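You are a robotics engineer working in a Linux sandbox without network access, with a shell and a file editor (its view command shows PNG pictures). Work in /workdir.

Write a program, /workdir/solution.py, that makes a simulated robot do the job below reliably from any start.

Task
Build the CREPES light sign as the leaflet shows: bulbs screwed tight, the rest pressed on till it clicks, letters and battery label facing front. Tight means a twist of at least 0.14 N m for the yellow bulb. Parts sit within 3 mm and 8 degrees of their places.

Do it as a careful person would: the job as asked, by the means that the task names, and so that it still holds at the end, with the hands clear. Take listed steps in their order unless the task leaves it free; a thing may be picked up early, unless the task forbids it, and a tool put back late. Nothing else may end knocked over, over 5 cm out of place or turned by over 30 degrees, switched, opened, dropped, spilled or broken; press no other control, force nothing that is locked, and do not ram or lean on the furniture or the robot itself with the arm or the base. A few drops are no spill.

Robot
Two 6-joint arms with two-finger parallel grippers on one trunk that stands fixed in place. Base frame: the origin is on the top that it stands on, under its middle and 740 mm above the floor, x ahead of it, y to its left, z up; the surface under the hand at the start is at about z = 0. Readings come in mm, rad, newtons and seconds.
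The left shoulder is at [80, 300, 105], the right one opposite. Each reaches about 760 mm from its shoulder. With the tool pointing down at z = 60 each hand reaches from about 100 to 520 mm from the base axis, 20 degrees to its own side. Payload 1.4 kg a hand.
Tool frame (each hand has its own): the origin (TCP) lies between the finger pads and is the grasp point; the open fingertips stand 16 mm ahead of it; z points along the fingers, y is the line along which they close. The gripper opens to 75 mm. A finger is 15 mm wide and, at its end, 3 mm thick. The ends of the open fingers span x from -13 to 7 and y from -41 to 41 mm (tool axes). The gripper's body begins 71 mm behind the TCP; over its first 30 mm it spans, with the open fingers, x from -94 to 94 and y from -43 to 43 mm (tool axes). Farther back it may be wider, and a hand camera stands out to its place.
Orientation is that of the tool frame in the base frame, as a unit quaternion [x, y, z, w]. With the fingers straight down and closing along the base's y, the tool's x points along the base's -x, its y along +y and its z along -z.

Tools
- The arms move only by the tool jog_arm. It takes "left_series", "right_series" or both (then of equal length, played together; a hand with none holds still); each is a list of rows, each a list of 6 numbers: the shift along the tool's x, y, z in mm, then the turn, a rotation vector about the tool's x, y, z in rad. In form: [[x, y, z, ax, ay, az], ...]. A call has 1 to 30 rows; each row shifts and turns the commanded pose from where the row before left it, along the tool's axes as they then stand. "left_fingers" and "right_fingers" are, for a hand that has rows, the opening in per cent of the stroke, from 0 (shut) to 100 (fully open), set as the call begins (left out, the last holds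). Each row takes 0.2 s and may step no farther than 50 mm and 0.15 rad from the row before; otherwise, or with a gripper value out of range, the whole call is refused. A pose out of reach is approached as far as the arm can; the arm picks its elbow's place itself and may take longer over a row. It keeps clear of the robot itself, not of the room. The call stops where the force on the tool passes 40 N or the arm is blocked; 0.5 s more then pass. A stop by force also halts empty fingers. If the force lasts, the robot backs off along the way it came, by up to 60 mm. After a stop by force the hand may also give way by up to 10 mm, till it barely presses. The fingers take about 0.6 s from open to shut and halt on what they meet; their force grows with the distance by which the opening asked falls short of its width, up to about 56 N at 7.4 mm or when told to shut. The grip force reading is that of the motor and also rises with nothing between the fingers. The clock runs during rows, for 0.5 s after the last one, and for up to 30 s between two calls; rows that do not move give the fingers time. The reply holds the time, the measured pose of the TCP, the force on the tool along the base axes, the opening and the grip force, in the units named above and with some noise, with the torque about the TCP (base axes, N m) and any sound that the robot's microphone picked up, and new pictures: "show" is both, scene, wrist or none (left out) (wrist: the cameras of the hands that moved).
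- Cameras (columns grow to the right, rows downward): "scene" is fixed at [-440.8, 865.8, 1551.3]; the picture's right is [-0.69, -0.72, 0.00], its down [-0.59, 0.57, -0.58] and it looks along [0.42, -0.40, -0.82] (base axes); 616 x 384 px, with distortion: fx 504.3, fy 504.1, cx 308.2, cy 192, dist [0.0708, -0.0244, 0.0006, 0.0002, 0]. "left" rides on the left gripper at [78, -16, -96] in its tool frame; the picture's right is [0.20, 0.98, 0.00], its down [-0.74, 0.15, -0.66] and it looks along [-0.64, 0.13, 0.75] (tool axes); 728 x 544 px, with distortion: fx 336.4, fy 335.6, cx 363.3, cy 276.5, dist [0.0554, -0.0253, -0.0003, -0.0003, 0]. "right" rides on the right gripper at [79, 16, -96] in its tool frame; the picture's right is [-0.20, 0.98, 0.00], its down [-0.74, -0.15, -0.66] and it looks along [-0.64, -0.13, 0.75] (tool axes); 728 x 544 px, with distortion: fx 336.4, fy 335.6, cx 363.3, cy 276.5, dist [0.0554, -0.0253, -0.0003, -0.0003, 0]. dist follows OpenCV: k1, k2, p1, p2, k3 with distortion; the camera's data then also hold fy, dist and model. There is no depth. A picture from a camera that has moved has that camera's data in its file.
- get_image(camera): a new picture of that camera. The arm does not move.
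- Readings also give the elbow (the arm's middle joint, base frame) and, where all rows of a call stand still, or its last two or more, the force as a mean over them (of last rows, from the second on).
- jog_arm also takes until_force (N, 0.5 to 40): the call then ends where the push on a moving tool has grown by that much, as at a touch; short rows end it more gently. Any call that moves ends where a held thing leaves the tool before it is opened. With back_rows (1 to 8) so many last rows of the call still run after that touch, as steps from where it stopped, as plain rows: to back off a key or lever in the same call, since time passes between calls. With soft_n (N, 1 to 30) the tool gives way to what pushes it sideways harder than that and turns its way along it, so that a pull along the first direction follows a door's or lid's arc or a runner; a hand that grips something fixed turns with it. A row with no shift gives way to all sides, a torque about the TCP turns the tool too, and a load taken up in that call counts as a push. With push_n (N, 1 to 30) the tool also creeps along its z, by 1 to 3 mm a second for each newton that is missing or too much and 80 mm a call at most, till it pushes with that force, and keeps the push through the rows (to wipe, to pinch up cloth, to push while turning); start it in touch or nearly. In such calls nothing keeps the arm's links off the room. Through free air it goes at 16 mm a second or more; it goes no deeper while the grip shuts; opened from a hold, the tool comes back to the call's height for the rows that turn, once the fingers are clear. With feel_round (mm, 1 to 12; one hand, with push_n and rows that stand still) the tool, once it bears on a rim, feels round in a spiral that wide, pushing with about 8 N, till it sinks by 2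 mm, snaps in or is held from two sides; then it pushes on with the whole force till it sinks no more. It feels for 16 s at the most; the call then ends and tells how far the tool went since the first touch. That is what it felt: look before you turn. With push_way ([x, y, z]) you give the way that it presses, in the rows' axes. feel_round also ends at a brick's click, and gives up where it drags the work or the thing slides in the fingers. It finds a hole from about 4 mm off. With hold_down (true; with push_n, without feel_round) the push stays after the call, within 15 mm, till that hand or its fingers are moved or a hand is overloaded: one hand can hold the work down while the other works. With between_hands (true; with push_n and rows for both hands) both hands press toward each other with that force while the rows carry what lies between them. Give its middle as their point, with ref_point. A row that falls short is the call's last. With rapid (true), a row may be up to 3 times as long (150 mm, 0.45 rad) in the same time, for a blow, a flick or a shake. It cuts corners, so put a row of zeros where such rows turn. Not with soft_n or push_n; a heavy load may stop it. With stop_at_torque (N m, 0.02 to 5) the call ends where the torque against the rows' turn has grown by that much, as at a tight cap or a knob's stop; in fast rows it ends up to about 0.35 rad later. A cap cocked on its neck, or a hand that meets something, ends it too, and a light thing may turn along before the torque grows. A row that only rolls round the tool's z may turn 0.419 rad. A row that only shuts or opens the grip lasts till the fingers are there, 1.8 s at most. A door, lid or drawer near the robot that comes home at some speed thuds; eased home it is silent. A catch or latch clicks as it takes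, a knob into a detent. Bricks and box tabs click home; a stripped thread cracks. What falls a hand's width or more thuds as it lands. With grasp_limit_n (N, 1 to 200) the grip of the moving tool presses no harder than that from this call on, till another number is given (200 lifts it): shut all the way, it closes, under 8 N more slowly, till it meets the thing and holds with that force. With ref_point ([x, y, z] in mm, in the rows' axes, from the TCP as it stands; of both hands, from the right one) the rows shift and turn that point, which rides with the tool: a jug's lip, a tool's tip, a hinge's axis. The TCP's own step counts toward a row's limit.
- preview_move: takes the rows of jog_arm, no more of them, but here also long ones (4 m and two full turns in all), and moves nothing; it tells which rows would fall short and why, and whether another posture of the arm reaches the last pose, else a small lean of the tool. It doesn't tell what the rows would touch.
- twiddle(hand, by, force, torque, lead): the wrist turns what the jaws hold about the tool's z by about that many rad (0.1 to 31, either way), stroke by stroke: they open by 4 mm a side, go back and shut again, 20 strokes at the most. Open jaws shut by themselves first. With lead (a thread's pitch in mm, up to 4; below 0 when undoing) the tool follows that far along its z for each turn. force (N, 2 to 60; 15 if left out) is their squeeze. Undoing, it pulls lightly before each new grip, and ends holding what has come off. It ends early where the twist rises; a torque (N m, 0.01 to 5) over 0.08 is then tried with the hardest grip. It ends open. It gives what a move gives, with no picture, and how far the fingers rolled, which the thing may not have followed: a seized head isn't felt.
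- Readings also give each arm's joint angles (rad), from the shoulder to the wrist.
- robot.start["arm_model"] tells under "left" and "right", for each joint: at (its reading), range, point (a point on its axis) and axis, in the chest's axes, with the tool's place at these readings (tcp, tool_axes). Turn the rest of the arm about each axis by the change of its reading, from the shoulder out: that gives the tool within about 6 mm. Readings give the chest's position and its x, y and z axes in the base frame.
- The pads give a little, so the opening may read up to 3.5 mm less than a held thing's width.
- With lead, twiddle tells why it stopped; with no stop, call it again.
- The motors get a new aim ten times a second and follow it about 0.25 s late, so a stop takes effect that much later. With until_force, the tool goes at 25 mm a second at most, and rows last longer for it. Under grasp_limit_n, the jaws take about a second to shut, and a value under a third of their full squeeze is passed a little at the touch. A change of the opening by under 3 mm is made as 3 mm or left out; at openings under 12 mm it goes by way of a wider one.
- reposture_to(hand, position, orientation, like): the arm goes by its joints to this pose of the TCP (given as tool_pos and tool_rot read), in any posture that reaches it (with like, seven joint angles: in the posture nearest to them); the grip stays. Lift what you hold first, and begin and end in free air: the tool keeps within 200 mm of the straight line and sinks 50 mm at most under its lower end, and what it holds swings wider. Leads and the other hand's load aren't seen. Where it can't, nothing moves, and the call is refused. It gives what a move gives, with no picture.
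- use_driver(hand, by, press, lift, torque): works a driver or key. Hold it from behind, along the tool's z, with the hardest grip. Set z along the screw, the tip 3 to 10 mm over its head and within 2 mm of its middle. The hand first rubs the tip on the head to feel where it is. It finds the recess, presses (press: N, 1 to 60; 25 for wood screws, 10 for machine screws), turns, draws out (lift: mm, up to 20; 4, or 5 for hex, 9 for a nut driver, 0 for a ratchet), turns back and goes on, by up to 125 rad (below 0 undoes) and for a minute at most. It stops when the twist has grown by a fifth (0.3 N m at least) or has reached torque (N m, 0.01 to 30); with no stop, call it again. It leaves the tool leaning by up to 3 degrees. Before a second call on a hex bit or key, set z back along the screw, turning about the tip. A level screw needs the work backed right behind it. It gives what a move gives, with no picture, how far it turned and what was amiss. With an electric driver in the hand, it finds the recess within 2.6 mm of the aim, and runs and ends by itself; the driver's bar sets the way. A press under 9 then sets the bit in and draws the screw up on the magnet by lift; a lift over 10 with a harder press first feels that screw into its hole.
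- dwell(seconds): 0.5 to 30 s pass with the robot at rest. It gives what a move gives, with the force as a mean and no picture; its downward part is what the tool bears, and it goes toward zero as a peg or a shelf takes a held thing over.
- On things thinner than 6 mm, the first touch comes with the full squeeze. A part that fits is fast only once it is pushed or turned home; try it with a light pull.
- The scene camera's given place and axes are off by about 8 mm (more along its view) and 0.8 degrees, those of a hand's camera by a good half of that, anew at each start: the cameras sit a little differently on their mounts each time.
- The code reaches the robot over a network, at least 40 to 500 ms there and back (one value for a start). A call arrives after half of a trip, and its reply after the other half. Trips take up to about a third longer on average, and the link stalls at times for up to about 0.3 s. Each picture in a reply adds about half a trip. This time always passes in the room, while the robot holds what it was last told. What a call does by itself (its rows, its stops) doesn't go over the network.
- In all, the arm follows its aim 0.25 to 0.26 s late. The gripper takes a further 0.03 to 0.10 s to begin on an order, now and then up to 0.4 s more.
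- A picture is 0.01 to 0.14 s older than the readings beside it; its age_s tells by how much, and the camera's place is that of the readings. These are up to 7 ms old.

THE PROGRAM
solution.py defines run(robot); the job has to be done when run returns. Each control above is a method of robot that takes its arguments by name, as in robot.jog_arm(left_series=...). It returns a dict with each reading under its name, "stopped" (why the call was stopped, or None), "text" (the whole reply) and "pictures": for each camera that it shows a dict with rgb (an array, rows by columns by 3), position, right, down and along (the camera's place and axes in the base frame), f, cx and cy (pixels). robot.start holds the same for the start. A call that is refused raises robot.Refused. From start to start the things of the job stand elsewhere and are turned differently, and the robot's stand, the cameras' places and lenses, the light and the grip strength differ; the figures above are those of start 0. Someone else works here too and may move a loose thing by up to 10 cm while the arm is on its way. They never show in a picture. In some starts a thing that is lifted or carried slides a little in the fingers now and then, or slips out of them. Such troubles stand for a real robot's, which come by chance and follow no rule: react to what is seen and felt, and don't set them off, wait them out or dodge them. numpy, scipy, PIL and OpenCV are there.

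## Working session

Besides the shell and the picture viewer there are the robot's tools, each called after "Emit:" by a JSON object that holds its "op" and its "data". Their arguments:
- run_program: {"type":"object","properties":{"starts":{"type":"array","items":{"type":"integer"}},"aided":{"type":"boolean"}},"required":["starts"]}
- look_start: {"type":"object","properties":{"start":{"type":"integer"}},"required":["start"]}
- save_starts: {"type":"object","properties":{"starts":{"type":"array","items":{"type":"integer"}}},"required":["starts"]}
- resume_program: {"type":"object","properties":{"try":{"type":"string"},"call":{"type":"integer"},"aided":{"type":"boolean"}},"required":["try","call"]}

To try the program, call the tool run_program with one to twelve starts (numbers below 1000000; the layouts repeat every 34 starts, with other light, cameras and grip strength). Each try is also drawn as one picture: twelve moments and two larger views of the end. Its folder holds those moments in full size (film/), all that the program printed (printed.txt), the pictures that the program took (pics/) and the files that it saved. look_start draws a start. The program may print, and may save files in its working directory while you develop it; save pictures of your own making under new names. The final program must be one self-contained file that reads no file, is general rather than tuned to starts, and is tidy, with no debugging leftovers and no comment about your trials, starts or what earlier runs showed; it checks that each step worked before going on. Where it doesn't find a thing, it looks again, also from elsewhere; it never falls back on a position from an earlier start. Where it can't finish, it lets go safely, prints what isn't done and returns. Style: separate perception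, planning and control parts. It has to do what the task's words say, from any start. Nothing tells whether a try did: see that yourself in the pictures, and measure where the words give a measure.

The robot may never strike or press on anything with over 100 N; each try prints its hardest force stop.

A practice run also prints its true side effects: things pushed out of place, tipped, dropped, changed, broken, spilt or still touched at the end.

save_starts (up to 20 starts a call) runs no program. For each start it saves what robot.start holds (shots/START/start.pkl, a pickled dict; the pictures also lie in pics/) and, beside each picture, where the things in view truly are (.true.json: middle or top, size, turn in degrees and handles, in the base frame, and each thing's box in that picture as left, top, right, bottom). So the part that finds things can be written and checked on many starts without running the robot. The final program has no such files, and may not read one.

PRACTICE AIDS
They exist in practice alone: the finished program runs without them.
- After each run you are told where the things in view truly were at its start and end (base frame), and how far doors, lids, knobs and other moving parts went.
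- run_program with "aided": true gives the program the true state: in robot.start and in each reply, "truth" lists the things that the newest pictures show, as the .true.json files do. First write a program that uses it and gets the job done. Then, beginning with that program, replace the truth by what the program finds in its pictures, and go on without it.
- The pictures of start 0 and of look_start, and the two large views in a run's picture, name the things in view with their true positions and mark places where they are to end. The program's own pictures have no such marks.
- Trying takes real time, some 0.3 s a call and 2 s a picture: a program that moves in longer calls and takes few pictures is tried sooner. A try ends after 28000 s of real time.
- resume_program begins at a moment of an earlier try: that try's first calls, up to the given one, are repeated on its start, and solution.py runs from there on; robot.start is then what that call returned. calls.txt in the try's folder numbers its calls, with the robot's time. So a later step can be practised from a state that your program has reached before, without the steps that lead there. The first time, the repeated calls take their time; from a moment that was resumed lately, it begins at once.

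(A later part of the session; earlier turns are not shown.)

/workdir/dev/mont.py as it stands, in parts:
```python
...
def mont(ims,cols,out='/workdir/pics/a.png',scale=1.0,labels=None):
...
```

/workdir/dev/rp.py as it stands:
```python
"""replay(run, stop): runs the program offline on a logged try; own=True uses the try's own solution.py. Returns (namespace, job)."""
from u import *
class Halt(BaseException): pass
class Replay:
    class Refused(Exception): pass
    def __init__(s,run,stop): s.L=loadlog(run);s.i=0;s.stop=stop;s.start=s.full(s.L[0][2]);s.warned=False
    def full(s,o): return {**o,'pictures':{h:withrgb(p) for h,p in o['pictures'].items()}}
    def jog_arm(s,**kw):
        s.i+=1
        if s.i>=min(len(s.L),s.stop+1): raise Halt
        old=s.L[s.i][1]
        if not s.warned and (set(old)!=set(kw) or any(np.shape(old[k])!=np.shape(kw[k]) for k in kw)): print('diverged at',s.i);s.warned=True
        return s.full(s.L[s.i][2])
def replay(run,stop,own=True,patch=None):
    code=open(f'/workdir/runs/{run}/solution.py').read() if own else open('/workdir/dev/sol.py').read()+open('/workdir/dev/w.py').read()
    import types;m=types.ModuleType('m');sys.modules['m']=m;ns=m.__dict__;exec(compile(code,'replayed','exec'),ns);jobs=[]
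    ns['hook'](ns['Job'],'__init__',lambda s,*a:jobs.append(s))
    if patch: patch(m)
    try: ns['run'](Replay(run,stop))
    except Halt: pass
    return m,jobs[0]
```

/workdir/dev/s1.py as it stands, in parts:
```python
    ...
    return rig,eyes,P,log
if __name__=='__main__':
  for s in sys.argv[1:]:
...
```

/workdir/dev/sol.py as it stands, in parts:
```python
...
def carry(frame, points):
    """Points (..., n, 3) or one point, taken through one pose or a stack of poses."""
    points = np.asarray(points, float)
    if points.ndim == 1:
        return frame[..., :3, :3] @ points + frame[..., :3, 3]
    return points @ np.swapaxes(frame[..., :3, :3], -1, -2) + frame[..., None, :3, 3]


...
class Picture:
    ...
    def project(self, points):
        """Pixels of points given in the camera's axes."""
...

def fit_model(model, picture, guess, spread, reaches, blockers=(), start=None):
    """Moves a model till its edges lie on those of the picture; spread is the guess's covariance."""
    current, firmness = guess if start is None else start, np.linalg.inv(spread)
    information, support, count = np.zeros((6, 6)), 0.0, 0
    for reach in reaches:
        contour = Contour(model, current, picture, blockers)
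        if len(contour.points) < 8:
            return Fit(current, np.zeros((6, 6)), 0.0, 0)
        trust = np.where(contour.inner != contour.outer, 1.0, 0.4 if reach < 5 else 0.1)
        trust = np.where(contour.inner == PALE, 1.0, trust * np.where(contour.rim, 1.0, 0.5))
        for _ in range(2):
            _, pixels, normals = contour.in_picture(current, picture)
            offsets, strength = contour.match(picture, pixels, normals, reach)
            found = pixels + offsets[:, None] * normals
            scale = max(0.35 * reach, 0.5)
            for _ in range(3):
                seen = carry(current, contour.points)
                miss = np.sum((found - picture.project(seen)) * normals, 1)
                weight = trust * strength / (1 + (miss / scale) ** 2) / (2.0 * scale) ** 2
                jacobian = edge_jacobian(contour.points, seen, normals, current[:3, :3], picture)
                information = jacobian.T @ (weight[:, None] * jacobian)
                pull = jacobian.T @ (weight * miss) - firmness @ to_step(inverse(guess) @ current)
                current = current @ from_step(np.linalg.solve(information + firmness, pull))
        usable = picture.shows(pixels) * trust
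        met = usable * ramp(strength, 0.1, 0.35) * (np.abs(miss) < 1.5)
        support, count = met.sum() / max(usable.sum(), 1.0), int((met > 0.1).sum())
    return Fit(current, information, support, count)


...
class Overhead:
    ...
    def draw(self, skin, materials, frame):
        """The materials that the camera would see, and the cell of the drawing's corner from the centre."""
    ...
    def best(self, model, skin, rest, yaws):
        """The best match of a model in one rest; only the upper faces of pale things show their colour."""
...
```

Emit:
{"op": "run_program", "data": {"starts": [0,5,3,13,1,22], "aided": true}}

```text
start 0: the program ran to its end; ended at 738 s after 268 calls; force stops 0; side effects: none; picture: runs/009_start0/film.png
truly, at the start (base frame, mm): sign base middle [206.0, 38.0, 37.0], turned -84.0 degrees; yellow bulb middle [428.0, -90.0, 37.0], turned -88.0 degrees; yellow bulb middle [504.0, -87.0, 37.0], turned -88.0 degrees; yellow bulb middle [431.0, -166.0, 37.0], turned -88.0 degrees; yellow bulb middle [507.0, -163.0, 37.0], turned -88.0 degrees; dimmer knob middle [271.0, -280.0, 11.0], turned 136.0 degrees; battery pack middle [304.0, -379.0, 14.0], turned -81.0 degrees; letter c block middle [502.0, 217.0, 13.0], turned -159.0 degrees; letter r block middle [403.0, 273.0, 13.0], turned -168.0 degrees; letter e block middle [172.0, 409.0, 13.0], turned 118.0 degrees; letter p block middle [672.0, 334.0, 13.0], turned -146.0 degrees; letter e block middle [236.0, 532.0, 13.0], turned 40.0 degrees; letter s block middle [427.0, 468.0, 13.0], turned 88.0 degrees; bulb block middle [468.0, -126.0, 11.0], turned -88.0 degrees; sugar box middle [707.0, -420.0, 27.0], turned -95.0 degrees; leaflet middle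 [672.0, 29.0, 133.0], turned -88.0 degrees
truly, at the end (base frame, mm): sign base middle [207.0, 42.0, 37.0], turned -84.0 degrees; yellow bulb middle [175.0, 117.0, 51.0], turned -54.0 degrees; yellow bulb middle [201.0, 76.0, 47.0], turned -163.0 degrees; yellow bulb middle [507.0, -163.0, 37.0], turned -88.0 degrees; dimmer knob middle [271.0, -280.0, 11.0], turned 136.0 degrees; battery pack middle [304.0, -379.0, 14.0], turned -81.0 degrees; letter c block middle [502.0, 217.0, 13.0], turned -159.0 degrees; letter r block middle [403.0, 273.0, 13.0], turned -168.0 degrees; letter e block middle [172.0, 409.0, 13.0], turned 118.0 degrees; letter p block middle [672.0, 334.0, 13.0], turned -146.0 degrees; letter e block middle [236.0, 532.0, 13.0], turned 40.0 degrees; letter s block middle [427.0, 468.0, 13.0], turned 88.0 degrees
56 bulb 1: the bulb is not in its socket
75 bulb 1: the bulb could not be lined up
82 bulb: the bulb could not be lined up
90 bulb: the bulb is not in its socket
96 bulb 1: the right arm was stopped: stopped in row 7 (right hand): the arm was blocked (forearm on something outside); the commanded pose is now the measured one
99 bulb 1: the bulb is not where it was
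122 bulb 1: the bulb could not be lined up
129 bulb: the bulb could not be lined up
138 bulb: the bulb is not in its socket
152 bulb 1: the bulb is not where it was
168 bulb 1: the bulb is not where it was
185 bulb 1: the bulb was not gripped
189 bulb 1: the bulb was not gripped
194 bulb 1: the bulb was not gripped
199 bulb 1: the bulb was not gripped
200 bulb 1: the bulb is not where it was
211 bulb 1: the bulb is not where it was
223 bulb 1: the bulb is not where it was
266 bulb 1: no bulb was found
268 Not done: bulb 1, bulb 2, bulb 3, bulb 4, knob, battery, letter 1 (C), letter 2 (R), letter 3 (E), letter 4 (P), letter 5 (E), letter 6 (S)
268 738s real 1831.40 cpu 62.04

start 5: the program ran to its end; ended at 1708 s after 763 calls; force stops 0; side effects: none; picture: runs/009_start5/film.png
truly, at the start (base frame, mm): sign base middle [387.0, -21.0, 37.0], turned -88.0 degrees; yellow bulb middle [434.0, -277.0, 37.0], turned -91.0 degrees; yellow bulb middle [510.0, -279.0, 37.0], turned -91.0 degrees; yellow bulb middle [433.0, -353.0, 37.0], turned -91.0 degrees; yellow bulb middle [509.0, -355.0, 37.0], turned -91.0 degrees; dimmer knob middle [264.0, -197.0, 11.0], turned 10.0 degrees; battery pack middle [342.0, -417.0, 14.0], turned -12.0 degrees; letter c block middle [357.0, 432.0, 13.0], turned 77.0 degrees; letter r block middle [456.0, 394.0, 13.0], turned 172.0 degrees; letter e block middle [489.0, 272.0, 13.0], turned -174.0 degrees; letter p block middle [670.0, 409.0, 13.0], turned 31.0 degrees; letter e block middle [215.0, 93.0, 13.0], turned -91.0 degrees; letter s block middle [402.0, 268.0, 13.0], turned 40.0 degrees; bulb block middle [471.0, -316.0, 11.0], turned -91.0 degrees; leaflet middle [658.0, -27.0, 133.0], turned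 -89.0 degrees; lid middle [707.0, 520.0, 154.0], turned -96.0 degrees
truly, at the end (base frame, mm): sign base middle [383.0, -22.0, 37.0], turned -87.0 degrees; yellow bulb middle [434.0, -277.0, 37.0], turned -91.0 degrees; yellow bulb middle [510.0, -279.0, 37.0], turned -91.0 degrees; yellow bulb middle [338.0, 84.0, 63.0], turned -159.0 degrees; yellow bulb middle [341.0, 12.0, 63.0], turned 68.0 degrees; dimmer knob middle [264.0, -197.0, 11.0], turned 10.0 degrees; battery pack middle [342.0, -417.0, 14.0], turned -12.0 degrees; letter c block middle [357.0, 432.0, 13.0], turned 77.0 degrees; letter r block middle [456.0, 394.0, 13.0], turned 172.0 degrees; letter e block middle [489.0, 272.0, 13.0], turned -174.0 degrees; letter p block middle [670.0, 409.0, 13.0], turned 31.0 degrees; letter e block middle [215.0, 93.0, 13.0], turned -91.0 degrees; letter s block middle [402.0, 268.0, 13.0], turned 40.0 degrees; bulb block middle [471.0, -316.0, 11.0], turned -91.0 degrees
62 bulb 1: the bulb has not turned tight
68 bulb 1: the bulb has not turned tight
74 bulb 1: the bulb has not turned tight
80 bulb 1: the bulb has not turned tight
86 bulb 1: the bulb has not turned tight
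92 bulb 1: the bulb has not turned tight
98 bulb 1: the bulb has not turned tight
104 bulb 1: the bulb has not turned tight
110 bulb 1: the bulb has not turned tight
116 bulb 1: the bulb has not turned tight
122 bulb 1: the bulb has not turned tight
128 bulb 1: the bulb has not turned tight
134 bulb 1: the bulb has not turned tight
140 bulb 1: the bulb has not turned tight
146 bulb 1: the bulb has not turned tight
148 bulb 2: the bulb is not where it was
229 bulb 2: the bulb has not turned tight
270 bulb 2: the bulb has not turned tight
311 bulb 2: the bulb has not turned tight
352 bulb 2: the bulb has not turned tight
393 bulb 2: the bulb has not turned tight
434 bulb 2: the bulb has not turned tight
475 bulb 2: the bulb has not turned tight
516 bulb 2: the bulb has not turned tight
557 bulb 2: the bulb has not turned tight
598 bulb 2: the bulb has not turned tight
639 bulb 2: the bulb has not turned tight
680 bulb 2: the bulb has not turned tight
721 bulb 2: the bulb has not turned tight
762 bulb 2: the bulb has not turned tight
763 Not done: bulb 1, bulb 2, bulb 3, bulb 4, knob, battery, letter 1 (C), letter 2 (R), letter 3 (E), letter 4 (P), letter 5 (E), letter 6 (S)
763 1708s real 4047.50 cpu 56.19

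start 3: the program ran to its end; ended at 451 s after 152 calls; force stops 0; side effects: none; picture: runs/009_start3/film.png
truly, at the start (base frame, mm): sign base middle [370.0, -95.0, 37.0], turned -139.0 degrees; yellow bulb middle [429.0, -340.0, 37.0], turned -89.0 degrees; yellow bulb middle [505.0, -339.0, 37.0], turned -89.0 degrees; yellow bulb middle [430.0, -416.0, 37.0], turned -89.0 degrees; yellow bulb middle [506.0, -415.0, 37.0], turned -89.0 degrees; dimmer knob middle [504.0, -515.0, 11.0], turned -27.0 degrees; battery pack middle [685.0, -337.0, 14.0], turned -11.0 degrees; letter c block middle [590.0, 386.0, 13.0], turned 160.0 degrees; letter r block middle [399.0, 214.0, 13.0], turned 108.0 degrees; letter e block middle [514.0, 216.0, 13.0], turned -18.0 degrees; letter p block middle [587.0, 211.0, 13.0], turned -65.0 degrees; letter e block middle [271.0, 237.0, 13.0], turned -133.0 degrees; letter s block middle [493.0, 363.0, 13.0], turned -12.0 degrees; bulb block middle [468.0, -377.0, 11.0], turned -89.0 degrees; leaflet middle [711.0, -50.0, 133.0], turned -90.0 degrees; lid middle [757.0, 470.0, 154.0], turned -96.0 degrees
truly, at the end (base frame, mm): sign base middle [370.0, -95.0, 37.0], turned -139.0 degrees; yellow bulb middle [429.0, -340.0, 37.0], turned -89.0 degrees; yellow bulb middle [505.0, -339.0, 37.0], turned -89.0 degrees; yellow bulb middle [430.0, -416.0, 37.0], turned -89.0 degrees; yellow bulb middle [506.0, -415.0, 37.0], turned -89.0 degrees; dimmer knob middle [475.0, 50.0, 44.0], turned 29.0 degrees; battery pack middle [685.0, -337.0, 14.0], turned -11.0 degrees; letter c block middle [492.0, -199.0, 43.0], turned -125.0 degrees; letter r block middle [399.0, 214.0, 13.0], turned 108.0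 degrees; letter e block middle [514.0, 216.0, 13.0], turned -18.0 degrees; letter p block middle [587.0, 211.0, 13.0], turned -65.0 degrees; letter e block middle [271.0, 237.0, 13.0], turned -133.0 degrees; letter s block middle [493.0, 363.0, 13.0], turned -12.0 degrees; bulb block middle [468.0, -377.0, 11.0], turned -89.0 degrees
75 letter 1 (C): the C is not where it was
101 letter 1 (C): a move was refused: 34.0 is not a number from 1 to 30
106 letter 1 (C): the C does not lie as was thought
110 letter 1 (C): the C was not gripped
114 letter 1 (C): the C was not gripped
118 letter 1 (C): the C was not gripped
122 letter 1 (C): the C was not gripped
126 letter 1 (C): the C was not gripped
130 letter 1 (C): the C was not gripped
134 letter 1 (C): the C was not gripped
138 letter 1 (C): the C was not gripped
142 letter 1 (C): the C was not gripped
146 letter 1 (C): the C was not gripped
150 letter 1 (C): the C was not gripped
151 Not done: bulb 1, bulb 2, bulb 3, bulb 4, battery, letter 1 (C), letter 2 (R), letter 3 (E), letter 4 (P), letter 5 (E), letter 6 (S)
151 450s real 1167.80 cpu 76.42

start 13: the program ran to its end; ended at 585 s after 174 calls; force stops 0; side effects: none; picture: runs/009_start13/film.png
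truly, at the start (base frame, mm): sign base middle [412.0, 0.0, 37.0], turned -90.0 degrees; yellow bulb middle [406.0, -286.0, 37.0], turned -103.0 degrees; yellow bulb middle [480.0, -304.0, 37.0], turned -103.0 degrees; yellow bulb middle [389.0, -360.0, 37.0], turned -103.0 degrees; yellow bulb middle [463.0, -378.0, 37.0], turned -103.0 degrees; dimmer knob middle [433.0, -470.0, 11.0], turned -72.0 degrees; battery pack middle [561.0, -120.0, 14.0], turned -5.0 degrees; letter c block middle [548.0, 410.0, 13.0], turned -108.0 degrees; letter r block middle [476.0, 276.0, 13.0], turned -144.0 degrees; letter e block middle [206.0, 420.0, 13.0], turned -28.0 degrees; letter p block middle [295.0, 247.0, 13.0], turned 167.0 degrees; letter e block middle [258.0, 320.0, 13.0], turned -96.0 degrees; letter s block middle [257.0, 51.0, 13.0], turned -119.0 degrees; bulb block middle [434.0, -332.0, 11.0], turned -103.0 degrees; leaflet middle [717.0, 14.0, 133.0], turned -88.0 degrees; coffee jar middle [757.0, 520.0, 82.0], turned -96.0 degrees
truly, at the end (base frame, mm): sign base middle [412.0, 0.0, 37.0], turned -90.0 degrees; yellow bulb middle [406.0, -286.0, 37.0], turned -103.0 degrees; yellow bulb middle [480.0, -304.0, 37.0], turned -103.0 degrees; yellow bulb middle [389.0, -360.0, 37.0], turned -103.0 degrees; yellow bulb middle [463.0, -378.0, 37.0], turned -103.0 degrees; dimmer knob middle [372.0, 175.0, 44.0], turned 121.0 degrees; battery pack middle [372.0, -180.0, 68.0], turned -90.0 degrees; letter c block middle [211.0, 267.0, 43.0], turned 141.0 degrees; letter r block middle [476.0, 276.0, 13.0], turned -144.0 degrees; letter e block middle [206.0, 420.0, 13.0], turned -28.0 degrees; letter p block middle [295.0, 247.0, 13.0], turned 167.0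 degrees; letter e block middle [258.0, 320.0, 13.0], turned -96.0 degrees; letter s block middle [257.0, 51.0, 13.0], turned -119.0 degrees; bulb block middle [434.0, -332.0, 11.0], turned -103.0 degrees
78 battery: the battery is not where it was
126 letter 1 (C): the C was not gripped
127 letter 1 (C): the C has turned out to be the S
129 letter 1 (C): the C has turned out to be the S
131 letter 1 (C): the C does not lie as was thought
136 letter 1 (C): the C was not gripped
141 letter 1 (C): the C was not gripped
147 letter 1 (C): the C was not gripped
151 letter 1 (C): the C was not gripped
152 letter 1 (C): the C has turned out to be the R
153 letter 1 (C): the C has turned out to be the R
157 letter 1 (C): the C was not gripped
161 letter 1 (C): the C was not gripped
165 letter 1 (C): the C was not gripped
169 letter 1 (C): the C was not gripped
173 letter 1 (C): the C was not gripped
174 Not done: bulb 1, bulb 2, bulb 3, bulb 4, letter 1 (C), letter 2 (R), letter 3 (E), letter 4 (P), letter 5 (E), letter 6 (S)
174 585s real 1398.39 cpu 60.32

start 1: the program ran to its end; ended at 597 s after 169 calls; force stops 0; side effects: none; picture: runs/009_start1/film.png
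truly, at the start (base frame, mm): sign base middle [473.0, -41.0, 37.0], turned -84.0 degrees; yellow bulb middle [463.0, -310.0, 37.0], turned -86.0 degrees; yellow bulb middle [539.0, -304.0, 37.0], turned -86.0 degrees; yellow bulb middle [469.0, -386.0, 37.0], turned -86.0 degrees; yellow bulb middle [545.0, -380.0, 37.0], turned -86.0 degrees; dimmer knob middle [627.0, -308.0, 11.0], turned 133.0 degrees; battery pack middle [312.0, -462.0, 14.0], turned -2.0 degrees; letter c block middle [174.0, 379.0, 13.0], turned 117.0 degrees; letter r block middle [313.0, 222.0, 13.0], turned 44.0 degrees; letter e block middle [443.0, 463.0, 13.0], turned -141.0 degrees; letter p block middle [573.0, 266.0, 13.0], turned -5.0 degrees; letter e block middle [691.0, 345.0, 13.0], turned -27.0 degrees; letter s block middle [260.0, 21.0, 13.0], turned -41.0 degrees; bulb block middle [504.0, -345.0, 11.0], turned -86.0 degrees; lid middle [757.0, 520.0, 154.0], turned -96.0 degrees; coffee jar middle [757.0, 520.0, 82.0], turned -96.0 degrees
truly, at the end (base frame, mm): sign base middle [473.0, -40.0, 37.0], turned -84.0 degrees; yellow bulb middle [463.0, -310.0, 37.0], turned -86.0 degrees; yellow bulb middle [539.0, -304.0, 37.0], turned -86.0 degrees; yellow bulb middle [469.0, -386.0, 37.0], turned -86.0 degrees; yellow bulb middle [545.0, -380.0, 37.0], turned -86.0 degrees; dimmer knob middle [627.0, -308.0, 11.0], turned 133.0 degrees; battery pack middle [312.0, -462.0, 14.0], turned -2.0 degrees; letter c block middle [174.0, 379.0, 13.0], turned 117.0 degrees; letter r block middle [473.0, 278.0, 44.0], turned -74.0 degrees; letter e block middle [443.0, 463.0, 13.0], turned -141.0 degrees; letter p block middle [573.0, 266.0, 13.0], turned -5.0 degrees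; letter e block middle [691.0, 345.0, 13.0], turned -27.0 degrees; letter s block middle [260.0, 21.0, 13.0], turned -41.0 degrees
51 letter 2 (R): a move was refused: 34.0 is not a number from 1 to 30
59 letter 2 (R): the R was not gripped
63 letter 2 (R): the R was not gripped
67 letter 2 (R): the R was not gripped
71 letter 2 (R): the R was not gripped
72 letter 2 (R): the R has turned out to be the C
73 letter 2 (R): the R has turned out to be the C
77 letter 2 (R): the R was not gripped
78 letter 2 (R): the R has turned out to be the P
79 letter 2 (R): the R has turned out to be the P
83 letter 2 (R): the R was not gripped
87 letter 2 (R): the R was not gripped
91 letter 2 (R): the R was not gripped
95 letter 2 (R): the R was not gripped
168 Not done: bulb 1, bulb 2, bulb 3, bulb 4, knob, battery, letter 1 (C), letter 2 (R), letter 3 (E), letter 4 (P), letter 5 (E), letter 6 (S)
168 596s real 1295.20 cpu 75.41

start 22: the program ran to its end; ended at 507 s after 151 calls; force stops 0; side effects: none; picture: runs/009_start22/film.png
truly, at the start (base frame, mm): sign base middle [362.0, 50.0, 37.0], turned -90.0 degrees; yellow bulb middle [351.0, -245.0, 37.0], turned -75.0 degrees; yellow bulb middle [425.0, -225.0, 37.0], turned -75.0 degrees; yellow bulb middle [371.0, -318.0, 37.0], turned -75.0 degrees; yellow bulb middle [444.0, -299.0, 37.0], turned -75.0 degrees; dimmer knob middle [639.0, -301.0, 11.0], turned -46.0 degrees; battery pack middle [189.0, 38.0, 14.0], turned 151.0 degrees; letter c block middle [473.0, 398.0, 13.0], turned -142.0 degrees; letter r block middle [680.0, 303.0, 13.0], turned 128.0 degrees; letter e block middle [240.0, 532.0, 13.0], turned 59.0 degrees; letter p block middle [566.0, 307.0, 13.0], turned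 1.0 degrees; letter e block middle [261.0, 388.0, 13.0], turned 72.0 degrees; letter s block middle [490.0, 6.0, 13.0], turned -68.0 degrees; bulb block middle [398.0, -272.0, 11.0], turned -75.0 degrees; sugar box middle [707.0, -470.0, 27.0], turned -95.0 degrees; leaflet middle [672.0, 6.0, 133.0], turned -92.0 degrees
truly, at the end (base frame, mm): sign base middle [362.0, 50.0, 37.0], turned -90.0 degrees; yellow bulb middle [351.0, -245.0, 37.0], turned -75.0 degrees; yellow bulb middle [425.0, -225.0, 37.0], turned -75.0 degrees; yellow bulb middle [371.0, -318.0, 37.0], turned -75.0 degrees; yellow bulb middle [444.0, -299.0, 37.0], turned -75.0 degrees; dimmer knob middle [639.0, -301.0, 11.0], turned -46.0 degrees; battery pack middle [189.0, 38.0, 14.0], turned 151.0 degrees; letter c block middle [473.0, 398.0, 13.0], turned -142.0 degrees; letter r block middle [680.0, 303.0, 13.0], turned 128.0 degrees; letter e block middle [407.0, -43.0, 106.0], turned -90.0 degrees; letter p block middle [407.0, 19.0, 106.0], turned -90.0 degrees; letter e block middle [261.0, 388.0, 13.0], turned 72.0 degrees; letter s block middle [194.0, -177.0, 13.0], turned -105.0 degrees; bulb block middle [398.0, -272.0, 11.0], turned -75.0 degrees
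138 letter 6 (S): the S was not gripped
142 letter 6 (S): the S was not gripped
150 letter 6 (S): the S was not gripped
151 Not done: bulb 1, bulb 2, bulb 3, bulb 4, knob, battery, letter 1 (C), letter 2 (R), letter 3 (E), letter 6 (S)
151 507s real 1185.09 cpu 54.63
```

```bash
cd /workdir/runs; head -62 009_start5/notes.txt | cut -c1-190; grep -n -A42 "PRINT bulb 2: the bulb is not where" 009_start5/notes.txt | cut -d' ' -f1- | cut -c1-170 | sed 's/^[0-9]*[-:]//'; grep -m28 "test\|open" 009_start5/notes.txt;  grep -c crack 009_start5/notes.txt
```

```text
0 0s /workdir/runs/009_start5
4 14s look 420.00 ('left', [389.0, 188.0, 472.0])
5 18s look 420.00 ('left', [123.0, -36.0, 500.0])
6 26s look 420.00 ('left', [301.0, 283.0, 442.0])
7 33s look 420.00 ('left', [274.0, 236.0, 401.0])
9 41s look 420.00 ('right', [295.0, -298.0, 483.0])
11 50s look 420.00 ('right', [135.0, 73.0, 470.0])
12 54s look 420.00 ('right', [420.0, -193.0, 443.0])
13 60s look 420.00 ('right', [53.0, -116.0, 447.0])
13 60s   base left 0.65 579
13 60s   base left 0.70 699
14 64s look 380.00 ('right', [161.0, -125.0, 406.0])
14 64s   base right 0.75 1040
15 67s look 380.00 ('right', [137.0, 82.0, 407.0])
15 67s   base right 0.73 985
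17 76s look 230.00 ('left', [275.0, 176.0, 295.0])
17 76s   base left 0.82 688
18 82s look 230.00 ('left', [288.0, 47.0, 257.0])
18 82s   base left 0.84 684
20 92s look 230.00 ('right', [250.0, -85.0, 246.0])
20 92s   base right 0.88 1073
21 99s look 230.00 ('right', [325.0, -43.0, 359.0])
21 99s   base right 0.75 792
21 99s things S(394,270)2.6 E(485,278)2.2 bul(438,-275)1.6 R(448,400)1.5 bul(511,-273)1.0 E(213,93)0.9 C(350,436)0.9 bul(437,-349)0.8 bul(512,-349)0.8 kno(268,-204)0.6 P(665,416)0.5 bat(353,
21 99s PLAN bulb 1 [ 437. -350.   37.] r/16>[339.  88.  42.]u cpu 0.5
23 132s   sight bulb 1.00 60 [ 0.7  1.4  0.5 -0.  -0.   0. ]
26 138s   took 38.50 [-0.6  0.  -1.2 -0.2 -0.  -0.2] F [0.0, 0.2, -0.7]
28 150s   held  [ 0.7  0.1  1.7 -0.  -0.  -0. ] gap 38.50 0.46/39 0.52/40 0.52/40 0.53/41 0.52/40 0.54/42 0.53/41
28 150s   seat [ 1.2 -0.4 15.7  0.3  0.2 -0. ] 0.74/436 TRUE [343.0, 85.0, 88.0] yaw -163.0 tilt 1
29 152s   held  [ 0.7  0.1  1.8  0.  -0.   0. ] gap 38.50 0.45/37 0.51/39 0.51/39 0.51/39 0.51/40 0.51/39 0.51/39
29 152s   seat [ 0.3 -0.9 13.   0.1  0.3 -0. ] 0.73/424 TRUE [342.0, 85.0, 85.0] yaw -163.0 tilt 1
30 154s   held  [ 0.7  0.1  1.8  0.  -0.   0. ] gap 38.50 0.45/38 0.53/39 0.53/39 0.53/39 0.54/39 0.54/40 0.52/39
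30 154s   seat [ 0.5 -0.5 11.4 -0.3 -0.  -0. ] 0.75/430 TRUE [342.0, 85.0, 84.0] yaw -163.0 tilt 1
31 156s   lowered [ 3.8 -1.3  1.5 -0.4 -1.2 -0. ] [-1.1, 0.5, 4.3]
34 160s   seat  0.65/316 
34 160s   bulb left 14.71 TRUE [343.0, 85.0, 74.0] yaw -172.0 tilt 0
36 170s   seat  0.74/308 
36 170s   bulb left 15.82 TRUE [343.0, 85.0, 74.0] yaw -172.0 tilt 0
40 183s   stroke 31 rest 1 deg off 1.8 tq [0.0, 0.09, 0.08] F [1.6, -0.7, 3.4] gf 12.50
45 199s   stroke 31 rest 1 deg off 2.3 tq [0.0, 0.06, 0.05] F [1.2, -1.5, 3.7] gf 13.40
50 216s   stroke 31 rest 1 deg off 2.0 tq [-0.11, 0.04, 0.03] F [2.4, -0.3, 1.8] gf 11.60
55 232s   stroke 31 rest 1 deg off 2.6 tq [-0.01, 0.09, 0.03] F [0.7, -1.2, 4.3] gf 13.10
60 247s   REPLY stopped in row 9 (left hand): the torque grew by the amount asked; the commanded pose is now the measured one
60 247s   stroke 31 rest 50 deg off 5.5 tq [0.03, 0.03, -0.06] F [-0.7, 1.0, 0.4] gf 12.30
62 250s   seat  0.80/584 
62 250s   bulb left 6.99 TRUE [343.0, 85.0, 63.0] yaw -163.0 tilt 0
62 250s PRINT bulb 1: the bulb has not turned tight
63 257s   seat  0.74/335 
63 257s   bulb left 5.35 TRUE [343.0, 85.0, 63.0] yaw -163.0 tilt 0
66 263s   REPLY stopped in row 3 (left hand): the torque grew by the amount asked; the commanded pose is now the measured one
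66 263s   stroke 31 rest 137 deg off 5.5 tq [0.04, 0.08, -0.16] F [1.5, -0.3, 2.3] gf 12.90
68 266s   seat  0.75/340 
68 266s   bulb left 5.29 TRUE [343.0, 85.0, 63.0] yaw -161.0 tilt 0
68 266s PRINT bulb 1: the bulb has not turned tight
69 268s   seat  0.74/335 
69 268s   bulb left 5.32 TRUE [343.0, 85.0, 63.0] yaw -161.0 tilt 0
72 274s   REPLY stopped in row 3 (left hand): the torque grew by the amount asked; the commanded pose is now the measured one
72 274s   stroke 31 rest 137 deg off 6.3 tq [0.02, 0.05, -0.23] F [1.7, -0.1, 1.9] gf 12.90
74 277s   seat  0.74/335 
74 277s   bulb left 5.51 TRUE [343.0, 85.0, 63.0] yaw -160.0 tilt 0
74 277s PRINT bulb 1: the bulb has not turned tight
75 279s   seat  0.74/321 
148 418s PRINT bulb 2: the bulb is not where it was
149 421s look 273.00 ('left', [335.0, 124.0, 357.0])
149 421s things
151 430s look 273.00 ('right', [273.0, 37.0, 379.0])
151 430s things
153 440s look 273.00 ('left', [406.0, 144.0, 344.0])
153 440s things
154 443s look 416.00 ('left', [288.0, 96.0, 423.0])
154 443s things
156 451s look 416.00 ('right', [316.0, 2.0, 398.0])
156 451s things
158 463s look 416.00 ('left', [328.0, 412.0, 358.0])
158 463s things
158 463s PLAN bulb 2 [ 513. -349.   37.] r/8>[342.  16.  42.]u cpu 0.4
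160 471s   sight bulb 0.72 108 [-4.6  1.8 -1.  -0.1 -0.2  0. ]
163 477s   took 38.50 [ 0.8  0.  -2.1 -0.1  0.1  0.1] F [-1.8, 1.1, 1.2]
165 485s   held  [-1.6 -0.2  2.6  0.2 -0.3 -0. ] gap 38.50 0.51/83 0.57/88 0.55/91 0.56/92 0.61/94 0.55/89 0.58/91
165 485s   seat [-0.1 -0.6 14.6 -0.3  0.2  0. ] 0.68/447 TRUE [345.0, 14.0, 88.0] yaw 67.0 tilt 2
166 487s   held  [-1.6 -0.1  2.7  0.3 -0.3 -0. ] gap 38.50 0.54/87 0.63/95 0.62/96 0.66/98 0.63/97 0.66/98 0.56/88
166 487s   seat [ 0.3  0.6 12.5 -0.1  0.1  0. ] 0.67/449 TRUE [344.0, 13.0, 86.0] yaw 67.0 tilt 1
167 489s   held  [-1.6 -0.1  2.6  0.3 -0.3 -0. ] gap 38.50 0.53/89 0.64/97 0.65/98 0.65/99 0.63/96 0.64/98 0.65/98
167 489s   seat [ 0.3  0.6 12.5 -0.1  0.1  0. ] 0.68/441 TRUE [344.0, 13.0, 86.0] yaw 67.0 tilt 1
168 491s   lowered [-1.2 -0.2  0.6 -0.3  0.2  0.1] [0.6, 2.6, 9.8]
171 500s   seat  0.79/536 
171 500s   bulb left 13.08 TRUE [345.0, 13.0, 72.0] yaw -146.0 tilt 0
173 510s   seat  0.66/389 
173 510s   bulb left 14.11 TRUE [345.0, 13.0, 72.0] yaw -146.0 tilt 0
177 522s   stroke 31 rest 2 deg off 2.1 tq [0.0, 0.06, 0.05] F [0.2, -1.3, 3.1] gf 9.80
182 538s   stroke 31 rest 1 deg off 1.9 tq [-0.04, 0.08, 0.07] F [0.1, -2.6, 3.3] gf 12.10
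187 554s   stroke 31 rest 1 deg off 2.2 tq [-0.16, -0.11, 0.08] F [-2.1, -0.1, 0.6] gf 12.00
192 570s   REPLY stopped in row 11 (left hand): the torque grew by the amount asked; the commanded pose is now the measured one
192 570s   stroke 31 rest 31 deg off 2.4 tq [0.01, -0.01, -0.06] F [-0.6, 1.7, 0.1] gf 10.30
196 582s   test 6 0 lag 1.6 [0.01, 0.02, 0.12] 6.30 38.00
197 584s   test 6 3 lag 1.7 [0.02, 0.05, 0.08] 4.60 38.80
198 586s   test 6 6 lag 1.5 [0.01, 0.03, 0.03] 2.50 38.50
199 588s   test 6 9 lag 2.0 [-0.09, -0.01, 0.13] 6.60 38.50
200 589s   open [0.0, -0.02, 0.02] TRUE [345.0, 13.0, 63.0] yaw 69.0 tilt 0
203 596s   test 12 0 lag 2.0 [0.06, 0.06, 0.13] 9.80 38.20
204 598s   test 12 3 lag 2.8 [-0.03, -0.05, 0.25] 10.70 38.20
205 600s   test 12 6 lag 1.8 [-0.02, -0.02, 0.14] 9.40 38.00
206 602s   test 12 9 lag 2.4 [-0.12, -0.04, 0.24] 10.70 38.20
207 603s   open [0.02, -0.02, 0.01] TRUE [345.0, 13.0, 63.0] yaw 68.0 tilt 0
210 610s   test 20 0 lag 3.1 [0.07, 0.01, 0.28] 18.30 38.00
196 582s   test 6 0 lag 1.6 [0.01, 0.02, 0.12] 6.30 38.00
197 584s   test 6 3 lag 1.7 [0.02, 0.05, 0.08] 4.60 38.80
198 586s   test 6 6 lag 1.5 [0.01, 0.03, 0.03] 2.50 38.50
199 588s   test 6 9 lag 2.0 [-0.09, -0.01, 0.13] 6.60 38.50
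200 589s   open [0.0, -0.02, 0.02] TRUE [345.0, 13.0, 63.0] yaw 69.0 tilt 0
203 596s   test 12 0 lag 2.0 [0.06, 0.06, 0.13] 9.80 38.20
204 598s   test 12 3 lag 2.8 [-0.03, -0.05, 0.25] 10.70 38.20
205 600s   test 12 6 lag 1.8 [-0.02, -0.02, 0.14] 9.40 38.00
206 602s   test 12 9 lag 2.4 [-0.12, -0.04, 0.24] 10.70 38.20
207 603s   open [0.02, -0.02, 0.01] TRUE [345.0, 13.0, 63.0] yaw 68.0 tilt 0
210 610s   test 20 0 lag 3.1 [0.07, 0.01, 0.28] 18.30 38.00
211 612s   test 20 3 lag 3.7 [0.07, -0.02, 0.51] 17.10 38.00
212 614s   test 20 6 lag 2.9 [-0.11, -0.14, 0.33] 17.70 38.00
213 616s   test 20 9 lag 3.8 [-0.04, -0.04, 0.48] 16.90 38.00
214 617s   open [-0.02, 0.02, 0.01] TRUE [345.0, 13.0, 63.0] yaw 68.0 tilt 0
217 624s   test 35 0 lag 3.9 [0.19, 0.23, 0.45] 29.40 38.00
218 627s   test 35 3 lag 5.6 [-0.27, -0.35, 0.84] 30.90 37.50
219 628s   test 35 6 lag 4.0 [0.01, 0.06, 0.48] 28.60 37.00
220 631s   test 35 9 lag 3.0 [-0.04, 0.05, 0.21] 29.70 33.80
221 632s   open [0.05, -0.03, 0.02] TRUE [345.0, 13.0, 63.0] yaw 68.0 tilt 0
224 639s   test 200 0 lag 7.2 [0.03, -0.01, 1.01] 50.50 38.00
225 641s   test 200 3 lag 7.7 [-0.22, -0.36, 1.24] 46.90 37.00
226 642s   test 200 6 lag 7.2 [0.05, -0.06, 1.05] 51.00 38.00
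227 644s   test 200 9 lag 7.6 [-0.45, -0.29, 1.23] 46.90 37.00
228 645s   open [0.0, -0.03, 0.02] TRUE [345.0, 13.0, 63.0] yaw 68.0 tilt 0
237 664s   test 6 0 lag 1.3 [-0.04, 0.0, 0.01] 2.40 38.50
238 666s   test 6 3 lag 2.4 [0.05, 0.02, 0.14] 7.70 38.50
239 668s   test 6 6 lag 1.4 [0.04, -0.02, 0.04] 3.00 38.50
0
```

```bash
cd /workdir/runs; sed -n '22,75p' 009_start0/notes.txt | cut -c1-170; cd ../dev; cat > t1.py <<'E'
from rp import *
def grab(run,calls,what='fit_model'):
    out=[]
    def patch(m):
        old=m.fit_model
        def f(model,picture,*a,**k):
            r=old(model,picture,*a,**k)
            if m._S['i'] in calls: out.append((m._S['i'],model,picture,r))
            return r
        m.fit_model=f
    m,job=replay(run,max(calls),patch=patch);return m,job,out
def show(out,calls,zoom=2,half=(150,110),cols=2,pick=None):
    ims=[]
    for c in calls:
        o=[x for x in out if x[0]==c];best={}
        for _,mo,p,r in o:
            if id(mo) not in best or r.support>best[id(mo)][1].support: best[id(mo)]=(mo,r)
        small=min(best.values(),key=lambda b:len(b[0].points));u=p.project(carry(small[1].seen_from,small[0].middle))
        u=np.clip(u,half,np.array([728,480])-half)
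        ims.append(draw(p,[(mo,r.seen_from) for mo,r in best.values()],zoom,crop=(*(u-half),*(u+half))))
    mont(ims,cols,labels=[str(c) for c in calls])
if __name__=='__main__':
    calls=[int(c) for c in sys.argv[2:]];m,job,out=grab(sys.argv[1],calls);show(out,calls)
E
python3 t1.py 009_start5 30 36 62 63 | tail -3
```

```text
20 81s   base right 0.82 1022
20 81s things R(410,270)1.7 bul(433,-96)1.5 C(508,215)1.4 bul(434,-171)1.4 bul(509,-170)1.0 bul(507,-96)0.8 S(434,465)0.7 kno(272,-282)0.7 E(187,417)0.6 E(255,543)0.4 P(6
20 81s PLAN bulb 1 [433. -97.  37.] r/8>[163. 142.  42.]u cpu 0.5
21 100s   sight bulb 0.74 59 [ 0.7  1.4  3.1  0.3 -0.2  0.1]
23 104s   took 38.60 [-0.3  0.   0.6  0.1  0.  -0.1] F [1.1, 0.4, 1.7]
25 112s   held  [-1.1 -0.3  0.8 -0.1 -0.5 -0. ] gap 38.60 0.52/51 0.54/54 0.54/52 0.56/52 0.54/53 0.53/50 0.53/50
25 112s   seat [-4.7  0.9 15.8 -0.3  1.2  0. ] 0.86/492 TRUE [159.0, 138.0, 89.0] yaw 117.0 tilt 0
26 114s   held  [-1.   0.1 -0.3  0.  -0.1  0. ] gap 38.60 0.39/46 0.44/47 0.43/43 0.39/43 0.45/46 0.46/47 0.47/47
26 114s   seat [ 0.5 -0.7 11.6 -0.1 -0.3 -0. ] 0.81/417 TRUE [156.0, 142.0, 84.0] yaw 117.0 tilt 1
27 116s   held  [-1.1  0.1 -0.2  0.1 -0.   0. ] gap 38.60 0.42/49 0.50/52 0.43/43 0.40/41 0.39/42 0.46/48 0.40/43
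27 116s   seat [ 0.5 -0.6 13.3  0.  -0.4  0. ] 0.85/438 TRUE [156.0, 142.0, 86.0] yaw 117.0 tilt 1
28 117s   held  [-1.1 -0.  -0.   0.  -0.1  0. ] gap 38.60 0.40/48 0.51/51 0.38/38 0.50/47 0.49/45 0.41/43 0.45/44
28 117s   seat [ 0.   1.3 10.   0.4 -0.2  0. ] 0.82/420 TRUE [156.0, 140.0, 83.0] yaw 117.0 tilt 1
29 119s   held  [-1.   0.1 -0.2  0.1 -0.   0. ] gap 38.60 0.39/46 0.47/46 0.46/43 0.42/43 0.38/41 0.38/41 0.48/46
29 119s   seat [-0.3 -0.1 11.4  0.2 -0.1  0. ] 0.84/425 TRUE [157.0, 141.0, 84.0] yaw 117.0 tilt 1
30 121s   lowered [ 1.8  0.1  1.1 -0.1 -0.2 -0. ] [3.1, 2.3, 6.4]
33 125s   seat  0.75/408 
33 125s   bulb left 15.22 TRUE [156.0, 142.0, 74.0] yaw 108.0 tilt 0
35 133s   seat  0.74/291 
35 133s   bulb left 15.07 TRUE [156.0, 142.0, 74.0] yaw 108.0 tilt 0
38 143s   stroke 30 rest 1 deg off 2.4 tq [-0.21, -0.15, 0.0] F [0.2, 0.3, 0.1] gf 13.90
42 157s   stroke 30 rest 1 deg off 2.8 tq [-0.15, -0.08, 0.07] F [0.2, -0.8, -0.8] gf 13.50
46 172s   stroke 30 rest 1 deg off 2.0 tq [-0.02, -0.05, 0.04] F [1.3, -0.5, -0.2] gf 13.20
50 186s   stroke 30 rest 2 deg off 2.5 tq [0.08, 0.09, 0.02] F [3.1, 0.4, -0.6] gf 10.00
54 198s   REPLY stopped in row 24 (left hand): the torque grew by the amount asked; the commanded pose is now the measured one
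54 198s   stroke 30 rest 50 deg off 4.2 tq [-0.01, 0.04, -0.24] F [0.1, 2.8, -1.0] gf 15.60
56 201s   seat  0.82/611 
56 201s PRINT bulb 1: the bulb is not in its socket
58 210s look 273.00 ('right', [63.0, 98.0, 342.0])
58 210s things
59 213s look 273.00 ('right', [219.0, 71.0, 382.0])
59 213s things
61 221s look 273.00 ('left', [120.0, 29.0, 377.0])
61 221s things
63 228s look 416.00 ('right', [189.0, -59.0, 438.0])
63 228s things bul(163,163)0.2
63 228s PLAN bulb 1 [ 434. -171.   37.] r/16>[163. 143.  42.]u cpu 0.5
64 232s   sight bulb 0.71 109 [ 1.  -1.7 -1.1  0.3  0.4 -0.1]
67 237s   took 37.60 [-0.3 -0.  -1.7 -0.1 -0.   0.2] F [0.6, 1.1, 2.9]
69 245s   held  [ 0.2 -0.3 -0.1  0.1 -0.1 -0. ] gap 37.60 0.40/43 0.41/45 0.43/47 0.43/47 0.40/45 0.34/23 0.42/46
69 245s   seat [-10.8  31.7  26.6   6.3   2.8  -0.2] 0.59/156 TRUE [155.0, 142.0, 63.0] yaw 121.0 tilt 0
70 248s   held  [ 0.1 -0.2 -0.   0.1 -0.1 -0. ] gap 37.60 0.44/47 0.46/49 0.46/49 0.44/47 0.46/48 0.47/50 0.45/48
70 248s   seat [-10.6  32.4  27.    7.5   2.8  -0.2] 0.57/150 TRUE [155.0, 142.0, 63.0] yaw 122.0 tilt 0
71 250s   held  [ 0.2 -0.1 -0.1  0.2 -0.1 -0. ] gap 37.40 0.40/40 0.40/41 0.40/41 0.40/41 0.41/43 0.41/42 0.42/43
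71 250s   seat [-10.3  32.6  27.3   8.1   2.7  -0.2] 0.58/153 TRUE [155.0, 142.0, 63.0] yaw 122.0 tilt 0
72 252s   held  [ 0.1 -0.2  0.   0.2 -0.  -0.1] gap 37.40 0.40/43 0.38/42 0.42/46 0.42/46 0.42/46 0.38/42 0.42/46
72 252s   seat [-10.6  32.9  27.3   8.6   2.8  -0.2] 0.55/147 TRUE [155.0, 142.0, 63.0] yaw 122.0 tilt 0
73 254s   held  [ 0.1 -0.2 -0.   0.2 -0.  -0. ] gap 37.40 0.42/44 0.42/50 0.45/52 0.47/54 0.45/52 0.34/28 0.45/52
73 254s   seat [-10.5  33.5  27.4   9.    2.7  -0.2] 0.42/118 TRUE [155.0, 142.0, 63.0] yaw 122.0 tilt 0
74 255s   held  [ 0.1 -0.2 -0.2  0.1 -0.1 -0. ] gap 37.40 0.34/39 0.39/46 0.40/47 0.38/46 0.39/47 0.40/47 0.37/44
74 255s   locate NONE
75 257s PRINT bulb 1: the bulb could not be lined up
76 262s   held SLID [ 3.2 -0.4  3.9 -0.2 -3.8  0.1] gap 37.60 0.35/49 0.62/87 0.63/88 0.63/89 0.63/88 0.63/88 0.63/88
76 262s   seat [-40.3  74.   88.3  28.5  20.3  -5.2] 0.83/66 TRUE [155.0, 142.0, 63.0] yaw 122.0 tilt 0
62 bulb 1: the bulb has not turned tight
63 257s real 30.52 cpu 31.25
```

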